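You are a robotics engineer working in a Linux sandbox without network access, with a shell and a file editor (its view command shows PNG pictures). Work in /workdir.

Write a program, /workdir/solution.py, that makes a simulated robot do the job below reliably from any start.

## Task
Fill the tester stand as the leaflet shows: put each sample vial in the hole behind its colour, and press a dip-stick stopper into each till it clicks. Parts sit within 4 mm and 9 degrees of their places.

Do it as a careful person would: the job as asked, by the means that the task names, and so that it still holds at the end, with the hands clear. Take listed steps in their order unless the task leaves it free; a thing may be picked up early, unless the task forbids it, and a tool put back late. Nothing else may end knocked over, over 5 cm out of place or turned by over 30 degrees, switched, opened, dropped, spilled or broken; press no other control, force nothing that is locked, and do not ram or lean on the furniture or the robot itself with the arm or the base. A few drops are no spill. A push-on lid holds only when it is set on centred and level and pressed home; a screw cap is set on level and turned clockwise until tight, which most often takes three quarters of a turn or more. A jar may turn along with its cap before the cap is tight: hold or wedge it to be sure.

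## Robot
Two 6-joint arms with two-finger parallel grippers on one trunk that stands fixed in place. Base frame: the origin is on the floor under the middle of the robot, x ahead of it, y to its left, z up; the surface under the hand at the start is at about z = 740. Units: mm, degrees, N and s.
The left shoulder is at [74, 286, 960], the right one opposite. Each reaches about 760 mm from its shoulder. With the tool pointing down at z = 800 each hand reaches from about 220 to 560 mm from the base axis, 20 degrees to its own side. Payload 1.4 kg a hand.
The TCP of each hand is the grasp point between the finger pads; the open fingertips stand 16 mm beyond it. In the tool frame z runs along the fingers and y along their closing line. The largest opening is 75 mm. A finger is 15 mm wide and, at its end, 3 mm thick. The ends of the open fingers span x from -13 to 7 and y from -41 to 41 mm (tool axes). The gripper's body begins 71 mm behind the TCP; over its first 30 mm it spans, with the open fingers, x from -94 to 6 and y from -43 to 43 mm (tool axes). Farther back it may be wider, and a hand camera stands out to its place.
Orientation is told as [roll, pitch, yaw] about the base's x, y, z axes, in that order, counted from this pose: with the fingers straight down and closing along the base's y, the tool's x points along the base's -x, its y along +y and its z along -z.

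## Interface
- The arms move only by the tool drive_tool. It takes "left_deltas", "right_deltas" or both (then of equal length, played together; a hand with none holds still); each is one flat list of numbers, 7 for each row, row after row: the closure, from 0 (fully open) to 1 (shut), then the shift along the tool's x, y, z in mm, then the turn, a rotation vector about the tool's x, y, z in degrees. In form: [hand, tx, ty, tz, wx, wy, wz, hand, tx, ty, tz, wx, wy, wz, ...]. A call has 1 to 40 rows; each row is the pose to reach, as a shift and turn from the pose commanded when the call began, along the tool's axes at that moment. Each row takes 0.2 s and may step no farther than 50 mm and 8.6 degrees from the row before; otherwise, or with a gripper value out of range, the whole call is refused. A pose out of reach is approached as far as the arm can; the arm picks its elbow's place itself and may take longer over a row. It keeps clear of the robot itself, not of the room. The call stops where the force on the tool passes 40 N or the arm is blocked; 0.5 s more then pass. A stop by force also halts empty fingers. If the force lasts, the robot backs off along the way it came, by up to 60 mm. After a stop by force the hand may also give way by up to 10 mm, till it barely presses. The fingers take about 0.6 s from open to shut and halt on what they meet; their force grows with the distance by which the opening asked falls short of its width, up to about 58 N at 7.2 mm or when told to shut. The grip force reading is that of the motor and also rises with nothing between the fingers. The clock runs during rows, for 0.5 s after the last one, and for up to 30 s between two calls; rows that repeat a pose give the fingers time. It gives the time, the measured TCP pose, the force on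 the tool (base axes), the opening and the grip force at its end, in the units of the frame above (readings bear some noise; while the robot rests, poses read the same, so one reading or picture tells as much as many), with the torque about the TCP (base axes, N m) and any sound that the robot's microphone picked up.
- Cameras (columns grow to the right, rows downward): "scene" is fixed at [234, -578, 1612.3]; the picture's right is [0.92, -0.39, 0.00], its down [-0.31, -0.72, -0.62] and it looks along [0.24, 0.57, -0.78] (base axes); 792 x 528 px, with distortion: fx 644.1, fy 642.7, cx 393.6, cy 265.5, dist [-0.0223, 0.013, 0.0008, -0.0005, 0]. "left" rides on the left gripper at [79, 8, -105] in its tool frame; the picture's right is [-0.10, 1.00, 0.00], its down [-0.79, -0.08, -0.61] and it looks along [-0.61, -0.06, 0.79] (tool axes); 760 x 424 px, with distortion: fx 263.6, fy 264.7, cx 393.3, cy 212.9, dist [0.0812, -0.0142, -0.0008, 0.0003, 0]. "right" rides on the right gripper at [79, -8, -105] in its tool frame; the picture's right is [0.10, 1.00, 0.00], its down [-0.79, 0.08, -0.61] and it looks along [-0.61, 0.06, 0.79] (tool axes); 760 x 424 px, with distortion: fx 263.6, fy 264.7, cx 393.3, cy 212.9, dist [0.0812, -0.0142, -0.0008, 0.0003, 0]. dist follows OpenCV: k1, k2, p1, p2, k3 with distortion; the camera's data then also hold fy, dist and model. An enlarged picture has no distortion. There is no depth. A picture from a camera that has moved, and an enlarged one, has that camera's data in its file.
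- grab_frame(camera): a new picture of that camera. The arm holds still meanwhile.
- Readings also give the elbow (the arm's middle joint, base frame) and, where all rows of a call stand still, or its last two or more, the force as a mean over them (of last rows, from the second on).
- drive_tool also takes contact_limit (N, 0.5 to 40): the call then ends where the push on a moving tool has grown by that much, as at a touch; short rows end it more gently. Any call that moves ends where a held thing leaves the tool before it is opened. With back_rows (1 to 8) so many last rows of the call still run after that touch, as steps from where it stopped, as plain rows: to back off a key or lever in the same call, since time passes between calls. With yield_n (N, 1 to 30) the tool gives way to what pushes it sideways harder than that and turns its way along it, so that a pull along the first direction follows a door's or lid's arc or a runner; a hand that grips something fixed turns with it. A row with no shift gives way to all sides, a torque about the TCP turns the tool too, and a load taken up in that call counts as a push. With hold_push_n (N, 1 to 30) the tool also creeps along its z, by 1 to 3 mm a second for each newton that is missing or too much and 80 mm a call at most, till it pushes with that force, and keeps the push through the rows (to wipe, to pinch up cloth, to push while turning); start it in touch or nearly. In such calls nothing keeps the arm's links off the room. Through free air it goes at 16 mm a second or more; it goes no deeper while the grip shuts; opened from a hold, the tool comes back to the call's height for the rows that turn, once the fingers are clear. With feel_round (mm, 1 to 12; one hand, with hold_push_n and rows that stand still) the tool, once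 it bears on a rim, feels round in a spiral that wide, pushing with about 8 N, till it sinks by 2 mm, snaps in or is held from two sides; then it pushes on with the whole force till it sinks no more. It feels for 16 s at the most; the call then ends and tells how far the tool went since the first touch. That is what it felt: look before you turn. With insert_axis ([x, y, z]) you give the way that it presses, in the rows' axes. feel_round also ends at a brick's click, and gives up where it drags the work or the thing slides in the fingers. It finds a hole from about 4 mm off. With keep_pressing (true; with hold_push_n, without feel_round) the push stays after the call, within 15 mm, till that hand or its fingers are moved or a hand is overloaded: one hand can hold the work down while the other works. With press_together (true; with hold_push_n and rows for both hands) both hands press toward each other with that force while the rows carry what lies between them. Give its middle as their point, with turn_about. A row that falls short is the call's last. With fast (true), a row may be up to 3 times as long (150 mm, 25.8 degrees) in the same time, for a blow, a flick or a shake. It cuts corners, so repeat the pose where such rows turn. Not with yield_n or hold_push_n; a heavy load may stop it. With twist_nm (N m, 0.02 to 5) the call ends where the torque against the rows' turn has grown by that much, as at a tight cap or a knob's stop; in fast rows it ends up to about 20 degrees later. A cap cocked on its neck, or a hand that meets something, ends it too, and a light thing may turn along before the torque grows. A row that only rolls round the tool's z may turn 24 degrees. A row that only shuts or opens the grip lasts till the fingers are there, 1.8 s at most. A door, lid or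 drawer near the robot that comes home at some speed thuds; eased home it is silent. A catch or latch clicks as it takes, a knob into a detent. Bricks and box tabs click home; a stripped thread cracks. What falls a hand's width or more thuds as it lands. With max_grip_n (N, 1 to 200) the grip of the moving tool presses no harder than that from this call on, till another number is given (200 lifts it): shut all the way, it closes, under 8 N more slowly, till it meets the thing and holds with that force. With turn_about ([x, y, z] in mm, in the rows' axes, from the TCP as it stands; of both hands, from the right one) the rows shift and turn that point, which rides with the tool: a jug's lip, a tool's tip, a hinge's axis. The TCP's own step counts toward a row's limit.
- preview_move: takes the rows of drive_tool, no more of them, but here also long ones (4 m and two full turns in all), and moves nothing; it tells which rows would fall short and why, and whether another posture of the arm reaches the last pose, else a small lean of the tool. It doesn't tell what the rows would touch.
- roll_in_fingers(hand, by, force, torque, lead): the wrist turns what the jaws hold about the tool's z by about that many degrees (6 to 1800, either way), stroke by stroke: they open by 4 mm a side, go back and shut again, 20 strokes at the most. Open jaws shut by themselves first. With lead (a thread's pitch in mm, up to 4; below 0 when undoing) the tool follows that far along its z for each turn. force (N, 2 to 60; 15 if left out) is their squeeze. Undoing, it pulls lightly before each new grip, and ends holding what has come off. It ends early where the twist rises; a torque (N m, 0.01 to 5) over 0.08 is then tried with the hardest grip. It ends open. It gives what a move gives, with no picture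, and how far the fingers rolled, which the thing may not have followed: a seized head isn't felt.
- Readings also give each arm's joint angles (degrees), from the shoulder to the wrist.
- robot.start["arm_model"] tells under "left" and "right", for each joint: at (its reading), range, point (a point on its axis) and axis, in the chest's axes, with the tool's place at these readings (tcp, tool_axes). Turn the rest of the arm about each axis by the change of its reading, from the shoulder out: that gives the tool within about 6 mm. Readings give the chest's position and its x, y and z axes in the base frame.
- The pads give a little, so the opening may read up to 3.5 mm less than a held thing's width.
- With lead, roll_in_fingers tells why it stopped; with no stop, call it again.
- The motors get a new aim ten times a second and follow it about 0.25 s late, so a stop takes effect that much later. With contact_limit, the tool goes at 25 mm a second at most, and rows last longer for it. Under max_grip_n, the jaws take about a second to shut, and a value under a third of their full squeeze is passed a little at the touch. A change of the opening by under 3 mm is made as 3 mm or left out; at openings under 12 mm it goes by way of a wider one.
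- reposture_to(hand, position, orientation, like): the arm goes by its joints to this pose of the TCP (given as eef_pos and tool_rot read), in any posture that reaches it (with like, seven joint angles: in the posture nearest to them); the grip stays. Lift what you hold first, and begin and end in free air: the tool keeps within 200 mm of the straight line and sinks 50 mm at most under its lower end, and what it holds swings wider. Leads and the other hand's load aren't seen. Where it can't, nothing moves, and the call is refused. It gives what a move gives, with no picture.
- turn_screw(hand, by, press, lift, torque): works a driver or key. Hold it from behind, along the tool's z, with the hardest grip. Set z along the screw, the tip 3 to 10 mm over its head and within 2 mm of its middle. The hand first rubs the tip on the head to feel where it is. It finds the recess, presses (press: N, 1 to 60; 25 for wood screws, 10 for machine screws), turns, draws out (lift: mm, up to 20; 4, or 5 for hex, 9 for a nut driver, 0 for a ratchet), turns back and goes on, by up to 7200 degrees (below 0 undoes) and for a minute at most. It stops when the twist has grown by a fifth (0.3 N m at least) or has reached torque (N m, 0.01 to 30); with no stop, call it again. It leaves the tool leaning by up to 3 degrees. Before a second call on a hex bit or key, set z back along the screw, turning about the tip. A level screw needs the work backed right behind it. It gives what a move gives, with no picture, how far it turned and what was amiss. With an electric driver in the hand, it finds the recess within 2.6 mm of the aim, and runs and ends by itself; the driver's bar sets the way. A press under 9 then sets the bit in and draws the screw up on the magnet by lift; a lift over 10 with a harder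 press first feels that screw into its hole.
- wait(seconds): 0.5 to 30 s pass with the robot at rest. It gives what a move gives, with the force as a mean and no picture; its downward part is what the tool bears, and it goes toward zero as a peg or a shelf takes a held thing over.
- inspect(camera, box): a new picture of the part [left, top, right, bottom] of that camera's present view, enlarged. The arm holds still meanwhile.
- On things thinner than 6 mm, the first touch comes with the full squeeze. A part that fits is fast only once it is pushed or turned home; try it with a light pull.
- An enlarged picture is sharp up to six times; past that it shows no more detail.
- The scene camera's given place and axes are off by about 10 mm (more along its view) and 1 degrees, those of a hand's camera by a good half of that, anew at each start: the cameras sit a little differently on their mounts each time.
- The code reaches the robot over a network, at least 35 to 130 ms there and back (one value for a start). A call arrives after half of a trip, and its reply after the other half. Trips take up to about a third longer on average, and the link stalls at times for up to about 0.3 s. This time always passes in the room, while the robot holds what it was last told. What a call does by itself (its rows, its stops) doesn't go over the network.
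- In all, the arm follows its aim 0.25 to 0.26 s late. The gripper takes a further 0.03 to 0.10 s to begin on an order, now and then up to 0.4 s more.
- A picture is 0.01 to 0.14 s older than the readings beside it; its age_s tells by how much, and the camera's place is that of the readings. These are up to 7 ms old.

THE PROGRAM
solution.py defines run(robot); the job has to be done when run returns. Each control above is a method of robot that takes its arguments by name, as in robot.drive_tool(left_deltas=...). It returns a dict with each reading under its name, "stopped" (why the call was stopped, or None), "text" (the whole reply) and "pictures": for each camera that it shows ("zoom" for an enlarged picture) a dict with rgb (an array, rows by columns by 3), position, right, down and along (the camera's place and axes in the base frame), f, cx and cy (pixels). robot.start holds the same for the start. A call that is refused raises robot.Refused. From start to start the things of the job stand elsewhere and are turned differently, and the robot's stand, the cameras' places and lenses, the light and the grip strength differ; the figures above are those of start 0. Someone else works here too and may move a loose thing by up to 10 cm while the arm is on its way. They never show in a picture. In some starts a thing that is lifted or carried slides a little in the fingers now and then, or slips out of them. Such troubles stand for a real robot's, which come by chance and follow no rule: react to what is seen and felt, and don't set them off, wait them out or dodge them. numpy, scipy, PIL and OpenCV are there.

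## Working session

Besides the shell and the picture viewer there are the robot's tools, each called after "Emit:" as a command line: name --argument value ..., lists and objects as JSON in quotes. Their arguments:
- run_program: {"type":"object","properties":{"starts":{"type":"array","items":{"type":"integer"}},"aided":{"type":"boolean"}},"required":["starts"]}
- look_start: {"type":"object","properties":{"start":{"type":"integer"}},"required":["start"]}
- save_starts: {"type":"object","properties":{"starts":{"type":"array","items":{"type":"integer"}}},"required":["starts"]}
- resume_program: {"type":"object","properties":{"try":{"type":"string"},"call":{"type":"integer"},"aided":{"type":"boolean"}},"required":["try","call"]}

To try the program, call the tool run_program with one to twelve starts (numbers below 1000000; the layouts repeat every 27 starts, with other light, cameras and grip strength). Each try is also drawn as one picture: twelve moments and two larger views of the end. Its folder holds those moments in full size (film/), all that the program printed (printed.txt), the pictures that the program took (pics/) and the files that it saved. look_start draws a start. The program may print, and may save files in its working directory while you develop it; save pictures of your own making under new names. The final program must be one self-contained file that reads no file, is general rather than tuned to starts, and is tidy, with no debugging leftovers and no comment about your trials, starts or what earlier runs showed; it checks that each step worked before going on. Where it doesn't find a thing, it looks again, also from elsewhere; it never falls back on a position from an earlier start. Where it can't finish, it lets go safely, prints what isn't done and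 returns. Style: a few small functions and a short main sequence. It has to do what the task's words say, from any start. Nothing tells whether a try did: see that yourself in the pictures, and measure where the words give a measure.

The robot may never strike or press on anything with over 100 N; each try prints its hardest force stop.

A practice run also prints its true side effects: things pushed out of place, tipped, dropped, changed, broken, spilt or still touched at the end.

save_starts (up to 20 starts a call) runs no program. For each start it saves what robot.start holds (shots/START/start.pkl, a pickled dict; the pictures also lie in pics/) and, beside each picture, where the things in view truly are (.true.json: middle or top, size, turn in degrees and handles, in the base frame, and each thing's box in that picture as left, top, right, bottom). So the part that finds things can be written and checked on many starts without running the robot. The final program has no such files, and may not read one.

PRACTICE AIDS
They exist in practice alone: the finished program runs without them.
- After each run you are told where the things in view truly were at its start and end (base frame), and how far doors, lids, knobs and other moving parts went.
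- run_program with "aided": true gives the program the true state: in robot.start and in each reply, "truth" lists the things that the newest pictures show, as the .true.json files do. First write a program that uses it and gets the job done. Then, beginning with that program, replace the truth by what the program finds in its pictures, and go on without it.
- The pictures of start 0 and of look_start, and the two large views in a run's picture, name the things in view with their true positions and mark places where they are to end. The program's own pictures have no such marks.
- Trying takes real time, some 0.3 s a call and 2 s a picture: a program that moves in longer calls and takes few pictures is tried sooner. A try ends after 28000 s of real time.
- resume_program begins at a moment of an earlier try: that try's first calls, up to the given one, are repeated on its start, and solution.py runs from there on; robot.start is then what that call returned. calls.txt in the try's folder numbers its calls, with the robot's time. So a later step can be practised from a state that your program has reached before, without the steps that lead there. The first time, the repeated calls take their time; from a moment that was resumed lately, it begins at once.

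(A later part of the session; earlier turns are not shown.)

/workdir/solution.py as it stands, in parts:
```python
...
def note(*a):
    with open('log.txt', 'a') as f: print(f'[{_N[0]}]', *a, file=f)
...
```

```bash
cd /workdir && cat src/d_main.py; cat src/dbg.py
```

```text
# ---------------------------------------------------------------- finding things

def seat(thing, index, height=0.0):
    return apply(thing.pose, thing.seats[index] + UP * height)


def match(thing, view, pose, tilt=1.0):
    """Fit a thing from a rough guess; gives its pose and the share of its edges that bear it out."""
    if isinstance(thing, Block) and thing.pose is not None and pose[:3, 0] @ thing.pose[:3, 0] < 0:
        pose = pose @ frame(axes=turn(UP * 180))
    for _ in range(3):
        if isinstance(thing, Block):
            thing.take_stock(view, pose)
        pose, quality = fit(view, pose, thing.edges, (30, 30, 15, tilt, tilt, 10))
    return pose, quality


def guesses(thing, view):
    """Where on the table a thing may be, the likeliest pose first."""
    poses = search(view, thing.marks(), [400, 0, TABLE], 400, range(0, 360, 5))
    fits = [match(thing, view, pose) for pose in poses]
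    return [pose for pose, quality in sorted(fits, key=lambda found: -found[1])]


def lookouts(arm):
    """Take the hand from one high place to the next, and give the view from each."""
    arm.rise()
    for out, inward, lean in ((310, 30, 28), (240, 35, 10), (330, 52, 30), (330, 5, 28), (430, 30, 28), (220, 0, 5)):
        place = arm.shoulder + turn(-UP * inward * np.sign(arm.shoulder[1])) @ [out, 0, 0]
        arm.move(arm.over(place, lean))
        yield arm.look_past()


def find(arm, thing, tilt=1.0):
    for view in lookouts(arm):
        for guess in guesses(thing, view)[:3]:
            pose, quality = match(thing, arm.look_past(apply(guess, UP * 20), 2.8), guess, tilt)
            note('  find', arm.side, thing.name, round(quality, 2), pose[:3, 3], (pose - guess)[:3, 3], righting(pose), round(heading(pose[:3, 0]), 1))
            if quality > 0.78:
                thing.pose = arm.level(pose)
                return
    raise Trouble(f"the {thing.name} was not found")


def track(thing, view):
    """Fit a thing that should be about where it was; other guesses are tried till one fits well."""
    def starts():
        yield thing.pose
        for share in (0, -0.07, 0.07):
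            yield frame(share * (view.camera - thing.pose)[:3, 3]) @ fits[0][0]
        for guess in search(view, thing.marks(), thing.pose[:3, 3], 54, [heading(thing.pose[:3, 0])]):
            yield guess
            yield fits[-1][0]

    fits = []
    for start in starts():
        fits.append(fit(view, start, thing.edges, (20, 20, 15, 0.7, 0.7, 3)))
        if fits[-1][1] > 0.87:
            break
    return max(fits, key=lambda found: found[1])


def follow(arm, thing, index):
    """Measure a thing anew round one of its seats; gives the view."""
    view = arm.look_past(apply(thing.pose, [*thing.seats[index][:2] * 0.7, thing.size[2]]), 1.8)
    pose, quality = track(thing, view)
    note('  fit', arm.side, thing.name, round(quality, 2), pose[:3, 3], (pose - thing.pose)[:3, 3], righting(pose), round(heading(pose[:3, 0]), 1), 'tip', arm.tip)
    shift, twist = gap(pose, thing.pose)
    if quality < 0.62 or twist > 15 or (shift > 20 and arm.tip[2] < CLEAR - 14):
        find(arm, thing)
        raise Trouble(f"the {thing.name} was not where it had been")
    thing.pose = arm.level(pose)
    view.camera = arm.pose @ arm.lens
    return view


def find_leaning(arm, block):
    """Look from three sides for a stopper that leans by its block, and give it a seat there."""
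    def head(eye):
        return head_edges(np.zeros(3), eye) + arc(UP * HEAD, RADIUS, eye, -1, np.zeros(4))

    views, found = [], []
    for side in (-80, 0, 80):
        arm.move(arm.over(apply(arm.facing(block.pose[:3, 3]), [-100, side, 150]), 30))
        views.append(arm.look(apply(block.pose, UP * 35), 2.3))
        block.pose = arm.level(pose := track(block, views[-1])[0])
        views[-1].camera = inv(pose) @ views[-1].camera
    shifts = lattice(*[np.arange(-12, 12, 1.2)] * 3)
    for middle in lattice(range(-84, 85, 24), range(-60, 61, 24), [block.size[2] - 6]):
        scores = np.min([sweep(view, frame(middle), head, shifts) for view in views], 0)
        scores *= np.any(abs(middle + shifts)[:, :2] > np.array(block.size[:2]) / 2, 1)
        found.append((scores.max(), middle + shifts[scores.argmax()]))
    note('EVENT leaning', sorted(found, key=lambda one: -one[0])[:5])
    score, place = max(found, key=lambda one: one[0])
    if score > 0.55:
        block.parts[len(block.seats)] = "white"
        block.seats.append(place)
    return score > 0.55


def calibrate(arm, stand):
    """Measure the camera against the fingertips, then the hand's slant against the stand."""
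    views = []
    for y, lean in ((340, 55), (270, 60), (200, 60), (420, 50), (480, 30), (360, 10), (120, 10)):
        arm.move(arm.over(np.array([330 + 2 * lean, np.sign(arm.shoulder[1]) * y, 930.0 + 2 * lean]), lean))
        views.append(arm.look(arm.tip, 2.6))
        if len(views) >= 3 and arm.measure_lens(views):
            note('lens', arm.lens[:3, 3])
            return find(arm, stand, tilt=4)
    raise Trouble(f"the {arm.side} camera does not show its fingertips")


# ---------------------------------------------------------------- handling one part

def check_hold(arm):
    if arm.reading("width") < 9:
        arm.held = None
        raise Trouble("the part is not in the fingers")


def close_up(arm):
    check_hold(arm)
    return arm.look(arm.tip - UP * 13, 3.3)


def check_slip(arm):
    """See whether the held part has shifted; a shift has to show against other backgrounds too."""
    def apart(one, other):
        return norm(apply(one, UP * arm.held.end) - apply(other, UP * arm.held.end))

    poses, start = [arm.held.measure(close_up(arm))], arm.pose
    note('  held', (inv(arm.held.pose) @ poses[0])[:3, 3], turn_of((inv(arm.held.pose) @ poses[0])[:3, :3]), truth('sample' if arm.held.name == 'vial' else 'dip', arm.tip), arm.reading('width'))
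    if apart(poses[0], arm.held.pose) > arm.held.doubt:
        for shift in ((-70, 35, 10), (-100, 0, 20), (-70, -35, 10), (-25, 0, 5)):
            arm.move(frame(arm.facing(arm.tip)[:3, :3] @ shift) @ start)
            poses.append(arm.held.measure(close_up(arm)))
        note('EVENT slip', [np.r_[(inv(arm.held.pose) @ p)[2, 3], turn_of((inv(arm.held.pose) @ p)[:3, :3])[1]] for p in poses])
        arm.held.pose = min(poses, key=lambda pose: sum(apart(pose, other) for other in poses))
    else:
        arm.held.pose = between(arm.held.pose, poses[0], arm.held.trust)


def hover(arm, thing, index, goal, above, allowed):
    """Go to a height over the pose that goal() gives, and look again till the miss is small."""
    point = apply(arm.held.pose, UP * max(arm.held.end, -above)) if arm.held else TIP
    for _ in range(5):
        arm.ease(raised(goal(), above), point)
        follow(arm, thing, index)
        miss = arm.miss(raised(goal(), above), point)
        note('    miss', above, miss @ arm.facing(arm.tip)[:3, :3], arm.trim)
        if norm(miss[:2] if above else miss) < allowed:
            return
    if norm(miss[:2] if above else miss) > 2 * allowed:
        raise Trouble(f"the hand did not get to its place over the {thing.name}")


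def descend(arm, thing, index, goal, steps):
    """Look at a seat from a little way off, then come down over it by steps."""
    arm.rise()
    tip = apply(goal(), TIP)
    arm.move(frame(UP * (CLEAR - tip[2]) - 70 * arm.facing(tip)[:3, 0]) @ goal())
    if arm.held:
        check_slip(arm)
    follow(arm, thing, index)
    if arm.slack(goal()) < -20:
        raise Trouble(f"the {thing.name} is out of reach")
    for step in steps:
        hover(arm, thing, index, goal, *step)


def reach_down(arm, thing, index, height, lean, opening, swing=0.0):
    """Bring the fingertips to a height over a seat; gives the seat's pose in the hand."""
    def place():
        return arm.facing(seat(thing, index)) @ frame(axes=turn(UP * swing))

    arm.rise()
    arm.closure = 1 - opening / 75
    descend(arm, thing, index, lambda: place() @ frame([-2, 0, height]) @ leaning(lean),
            ((36, 9), (20, 4), (8, 4), (0, 2) if opening else (1, 3)))
    return inv(arm.pose) @ place()


def take(arm, block, index, lean):
    """Grip a part. One that only leans is easily upset: it is snatched, with the hand clear of the block."""
    swing, squeeze = 0, 25
    if index >= len(block.holes):
        swing, squeeze = heading(apply(inv(arm.facing(seat(block, index))), block.pose[:3, 3])), 200
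        lean = max(lean, 32)
    pose = reach_down(arm, block, index, block.kind.grasp, lean, AJAR, np.clip(swing, -30, 30))
    arm.grip(squeeze)
    note('grasp', pose[:3, 3], apply(inv(pose), TIP))
    pose[1, 3] = 0
    del block.seats[len(block.holes):]
    arm.held, arm.clicked = block.kind(block.parts.pop(index), pose), False
    arm.nudge([3, 0, 14])         # the wrist lags as it rises, and would drag the block along
    check_hold(arm)


def lower(arm, thing, index, bias):
    """Lower the held part, upright, onto a seat, aiming a little beside it by a bias."""
    def goal():
        return arm.facing(seat(thing, index, height)) @ frame([*bias, 0]) @ inv(part.pose)

    part = arm.held
    height = part.seat if isinstance(thing, Stand) else 0
    descend(arm, thing, index, goal, part.steps)
    arm.move(frame(-arm.facing(arm.tip)[:3, 0] - 2.5 * UP) @ goal(), 4)
    miss = arm.miss(goal())
    note('    in', miss @ arm.facing(arm.tip)[:3, :3], arm.reading('force'), 'slack', arm.slack(goal()))
    check_hold(arm)
    if not arm.clicked and (norm(miss[:2]) > 6 or miss[2] > part.proud):
        raise Trouble(f"the {part.name} did not go in")


def press(arm):
    """Press the held stopper straight down, harder each time, till it has clicked and stays in."""
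    start = arm.aim
    for force in (23, 27, 31):
        arm.grip(200)
        rest = arm.read
        pushes = np.interp(range(21), (0, 9, 10, 20), (2, force, force, 3))
        arm.drive([arm.straining(arm.read, -UP * push) for push in pushes])
        note('    press' if force == 23 else 'EVENT press', force, arm.read[:3, 3] - rest[:3, 3], arm.reading('force'))
        if arm.clicked:
            arm.release()
            note('    opened', arm.read[:3, 3] - rest[:3, 3])
        if arm.clicked:
            return
        arm.drive([raised(start, 3)] * 2)
    raise Trouble("the stopper did not click")


def let_go(arm):
    if arm.reading("width") < AJAR - 3:
        arm.release()
    arm.held = None
    arm.rise()


def deliver(arm, thing, index):
    """Seat the held part and let go of it; after a miss, look and aim anew."""
    for bias in ((-0.5, 0), (0.8, 0), (-1.7, 0), (-0.5, 1), (-0.5, -1)):
        try:
            lower(arm, thing, index, bias)
            if isinstance(thing, Stand) and isinstance(arm.held, Stopper):
                press(arm)
            return let_go(arm)
        except Trouble as trouble:
            note('TROUBLE', trouble)
            reason = trouble
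            if not arm.held:
                break
    raise reason


def empty_hand(arm, block):
    """Return a held part to its block or, failing that, set it down on the table."""
    if arm.held:
        free = set(range(len(block.holes))) - set(block.parts)
        with suppress(Trouble):
            deliver(arm, block, min(free, key=lambda index: arm.stretch(seat(block, index))))
    if arm.held:
        arm.park()
        arm.move(raised(arm.pose, TABLE + 8 - apply(arm.pose @ arm.held.pose, UP * arm.held.end)[2]), 8)
        let_go(arm)


def sees_vial(arm, stand, hole):
    """Whether the vial of a hole's colour stands in it, all the way down."""
    arm.rise()
    for side in (0, 50, -50):
        if side:
            arm.move(arm.over(apply(arm.facing(seat(stand, hole)), [-70, side, 135]), 30))
        with suppress(Trouble):
            view, place = follow(arm, stand, hole), frame(seat(stand, hole))
            pose, quality = fit(view, place, lambda eye: band_edges(np.zeros(3), eye, COLOURS[hole]), (1, 1, 5, 1, 1, 1))
            note('  vial' if not side else 'EVENT vial', hole, round(quality, 2), (pose - place)[:3, 3])
            if quality > 0.4 and gap(place, pose)[0] < 5:
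                return True
    return False


# ---------------------------------------------------------------- bringing the stand within reach

def touches(thing, pose, other, room=10):
    boxes = [(tuple(p[:2, 3]), (t.size[0] + room, t.size[1] + room), heading(p[:3, 0]))
             for t, p in ((thing, pose), (other, other.pose))]
    return cv2.rotatedRectangleIntersection(*boxes)[0] != cv2.INTERSECT_NONE


def towed(pose, handle, way):
    """Where the stand slides to when a point of it is drawn a short way."""
    lever = handle - pose[:3, 3]
    return frame(way) @ turn_about(handle, UP * np.degrees(np.cross(lever, way)[2] / (60 ** 2 + lever @ lever))) @ pose


def plan_tow(bench, good):
    """The shortest straight pull on one hole that gives the stand a good pose, clear of the blocks."""
    stand = bench.stand
    tows = [(arm, hole, turn(UP * angle)[:, 0], stand.pose) for hole in (2, 3, 1, 4, 0, 5) for arm in bench.arms
            for angle in range(0, 360, 10) if arm.spare(seat(stand, hole)) > 20]
    for length in range(5, 250, 5):
        tows = [(arm, hole, way, towed(pose, apply(pose, stand.seats[hole]), 5 * way)) for arm, hole, way, pose in tows]
        tows = [(arm, hole, way, pose) for arm, hole, way, pose in tows
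                if arm.spare(apply(pose, stand.seats[hole])) > 20 and gap(stand.pose, pose)[1] < 15
                and not any(touches(stand, pose, block) for block in bench.blocks)]
        for arm, hole, way, pose in tows:
            if good(pose):
                return arm, hole, way, length
    raise Trouble("the stand is out of reach and cannot be drawn nearer")


def tow(bench, good):
    """Slide the stand by the fingertips in an empty hole, or by a vial that stands in one."""
    stand, (arm, hole, way, length) = bench.stand, plan_tow(bench, good)
    note('TOW', arm.side, hole, way, length)
    call_on(bench, arm)
    lean = arm.lean_for(seat(stand, hole), seat(stand, hole) + way * length)
    height, opening = (Vial.grasp, AJAR) if hole in stand.filled else (12, 0)
    reach_down(arm, stand, hole, height, lean, opening)
    arm.grip(25)
    steps = [(0, 1), (0, 2)] + [(gone, 3) for gone in range(0, length + 6, 5)] + [(length, 2), (length, 1)]
    arm.drive([arm.straining(frame(way * gone) @ arm.read, (5 * way - 4 * UP) * k / 3) for gone, k in steps])
    arm.release(opening)
    find(arm, stand)


# ---------------------------------------------------------------- the job

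def call_on(bench, arm):
    """Get the other arm out of this one's way."""
    if bench.arm is not arm:
        bench.arm.park()
        bench.arm = arm


def survey(bench):
    """Measure each hand against the stand, and find the block on its side."""
    for arm, block in reversed(list(zip(bench.arms, bench.blocks))):
        call_on(bench, arm)
        calibrate(arm, bench.stand)
        find(arm, block)


def choose(bench, block, shade, target):
    """The reach to spare, the arm and the seat in the block that make the easiest way to a target."""
    seats = [index for index in block.parts if block.parts[index] == shade]
    if not seats:
        raise Trouble(f"no {shade} {block.kind.name} was found")
    options = [(arm.spare(seat(block, index), target), arm, index)
               for arm in bench.arms for index in [k for k in seats if k >= len(block.holes)] or seats]
    return max(options, key=lambda option: (min(option[0], 10), option[1].spare(seat(block, option[2]))))


def fetch(bench, block, shade, hole):
    """Pick up the part for a hole, having drawn the stand nearer if no hand reaches both."""
    def spare(pose):
        return choose(bench, block, shade, apply(pose, stand.seats[hole]))[0]

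    stand = bench.stand
    if spare(stand.pose) < 0:
        with suppress(Trouble):
            tow(bench, lambda pose: spare(pose) > 15)
    if spare(stand.pose) < -10:
        raise Trouble("the hole is out of reach")
    _, arm, index = choose(bench, block, shade, seat(stand, hole))
    call_on(bench, arm)
    note('TAKE', arm.side, shade, index, hole, arm.lean_for(seat(block, index), seat(stand, hole)), block.parts)
    take(arm, block, index, arm.lean_for(seat(block, index), seat(stand, hole)))


def fill(bench, block, shade, hole):
    """Put one part in its place; after a mishap, take stock of its block and begin anew."""
    reason = "it was not seen in its place"
    for attempt in range(5):
        bench.arm.clicked = False
        try:
            if attempt:
                find(bench.arm, block)
            fetch(bench, block, shade, hole)
            deliver(bench.arm, bench.stand, hole)
        except Trouble as trouble:
            note('TROUBLE fill', trouble)
            reason = trouble
            empty_hand(bench.arm, block)
        if bench.arm.clicked if block.kind is Stopper else sees_vial(bench.arm, bench.stand, hole):
            bench.stand.filled.add(hole)
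            return block.shades.remove(shade)
    print(f"Not done: the {block.kind.name} for {COLOURS[hole]}, as {reason}.")


def place_vials(bench):
    arm, block = bench.arms[0], bench.blocks[0]
    for hole in sorted(range(6), key=lambda hole: -arm.stretch(seat(bench.stand, hole))):
        fill(bench, block, COLOURS[hole], hole)


def place_stoppers(bench):
    """The far vials come first, but a leaning stopper, which sits askew in the hand, goes to the nearest."""
    arm, block = bench.arms[1], bench.blocks[1]
    call_on(bench, arm)
    find(arm, block)
    askew = len(block.parts) < len(block.shades) and find_leaning(arm, block)
    for hole in sorted(bench.stand.filled, key=lambda hole: arm.stretch(seat(bench.stand, hole)), reverse=not askew):
        fill(bench, block, "white", hole)


def run(robot):
    arms = Arm(robot, "left"), Arm(robot, "right")
    blocks = Block(Vial, 16, 5, 8.4, COLOURS), Block(Stopper, 46, 46, 6.1, ["white"] * 6)
    bench = SimpleNamespace(arms=arms, arm=arms[0], stand=Stand(), blocks=blocks)
    try:
        survey(bench)
        place_vials(bench)
        place_stoppers(bench)
    except (Trouble, robot.Refused) as trouble:
        print(f"Not done: {len(blocks[0].shades)} vials and {len(blocks[1].shades)} stoppers, as {trouble}.")
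    for arm in arms:
        arm.park()

# ---- development logging
import pickle as _pk
np.set_printoptions(precision=1, suppress=True, linewidth=200)
_LOG = []
_HELD = []
_N = [0]
_T = [None]
def note(*a):
    with open('log.txt', 'a') as f: print(f'[{_N[0]}]', *a, file=f)
class _Spy:
    def __init__(s, r): s._r = r; s.start = r.start; s.Refused = r.Refused
    def __getattr__(s, k):
        def f(**kw):
            _N[0] += 1
            r = getattr(s._r, k)(**kw)
            if r.get('truth'): _T[0] = r['truth']
            _LOG.append((_N[0], k, kw, {a: b for a, b in r.items() if a != 'pictures'}))
            extra = {a: b for a, b in r.items() if k == 'drive_tool' and b and not a.startswith(('left', 'right', 'chest', 'stops', 'stopped in')) and a not in ('text', 'clock', 'truth', 'pictures')}
            if extra: note('   !!', extra)
            return r
        return f
_vi = View.__init__
_VIEWS = {}
def _vinit(self, picture, cast, camera, hand, opening):
    _vi(self, picture, cast, camera, hand, opening)
    self.n = _N[0]
    _VIEWS[_N[0]] = ({k: v for k, v in picture.items() if k != 'rgb'}, cast, camera, hand, opening)
View.__init__ = _vinit
_run = run
def run(robot):
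    try: _run(_Spy(robot))
    except Exception as e:
        import traceback
        note('EVENT CRASH', repr(e)); note(traceback.format_exc()); print('CRASH', repr(e)[:80])
    finally: _pk.dump(_HELD, open('held.pkl', 'wb')); _pk.dump((_LOG, _VIEWS), open('log.pkl', 'wb'))
def truth(key, near=None):
    T = [t for t in (_T[0] or []) if key in t['name']]
    if near is not None: T = sorted(T, key=lambda t: norm(np.array(t['centre']) - near))[:1]
    return [(t['centre'], t['tilt']) for t in T]
```

```bash
cd /workdir && cat > final.sh <<'EOF'
#!/bin/bash
cd /workdir && cat src/a_base.py src/b_vision.py src/c_arm.py src/d_main.py | grep -v '^ *note(' | grep -v '^ *rest = arm.read$' > solution.py && python3 tmp/chk.py 1
EOF
chmod +x final.sh && ./final.sh; grep -n "note(\|truth" solution.py; wc -l solution.py; tail -5 solution.py | cat -A | tail -3; cat tmp/x_drop.py; cat tmp/sum.py; python3 -c "
print([(s, s%27) for s in (70,110,155,2003,4567,8088,15015,26026,48000,99999,123456,777777)])"
```

```text
unused ['place', 'colours', 'apart', 'goal', 'fall', 'slipped', 'against_wood', 'step', 'cover', 'run', 'head', 'starts']
1109 solution.py
        print(f"Not done: {len(blocks[0].shades)} vials and {len(blocks[1].shades)} stoppers, as {trouble}.")$
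    for arm in arms:$
        arm.park()$
def run(robot):
    arm = Arm(robot, "left")
    block, stand = Block(Vial, 16, 5, 8.4, COLOURS), Stand()
    calibrate(arm, stand); find(arm, block)
    rng = np.random.default_rng(int(arm.tip[0] * 1000))
    for index in list(block.parts)[:5]:
        try:
            colour = block.parts[index]
            take(arm, block, index, arm.lean_for(seat(block, index)))
        except Trouble as t:
            note('TROUBLE', t); continue
        arm.nudge([0, 0, rng.uniform(5, 25)])
        arm.nudge(turn(UP * rng.uniform(0, 360)) @ [rng.uniform(4, 9), 0, 0])
        let_go(arm)
        note('EVENT dropped', colour, truth(colour + ' sample'))
    for k, view in zip(range(2), lookouts(arm)):
        for t in [t for t in _T[0] if 'sample' in t['name'] and (t['tilt'] > 15 or abs(t['centre'][2] - 768) > 3)]:
            arm.look(np.array(t['centre']), 6)
    for t in [t for t in _T[0] if 'sample' in t['name'] and (t['tilt'] > 15 or abs(t['centre'][2] - 768) > 3)]:
        arm.move(arm.over(np.array(t['centre']) + UP * 70, 20))
        arm.look(np.array(t['centre']), 3.3)
    arm.park()
import sys,glob,re,collections
for d in sorted(glob.glob(f'/workdir/runs/{sys.argv[1]}_*'),key=lambda d:int(d.split('start')[-1])):
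    L=open(d+'/log.txt').read().split('\n')
    ev=[re.sub(r'\s+',' ',l)[:110] for l in L if re.search('TROUBLE|TOW|NO CLICK|!!|EVENT',l) and l.split('!!')[-1].strip()!="{'heard': 'snap'}"]
    print(d.split('/')[-1],'snaps',sum('snap' in l for l in L),'arms',''.join(l.split()[2][0] for l in L if 'TAKE' in l))
    for e in ev[:int(sys.argv[2]) if len(sys.argv)>2 else 8]: print('    ',e)
[(70, 16), (110, 2), (155, 20), (2003, 5), (4567, 4), (8088, 15), (15015, 3), (26026, 25), (48000, 21), (99999, 18), (123456, 12), (777777, 15)]
```

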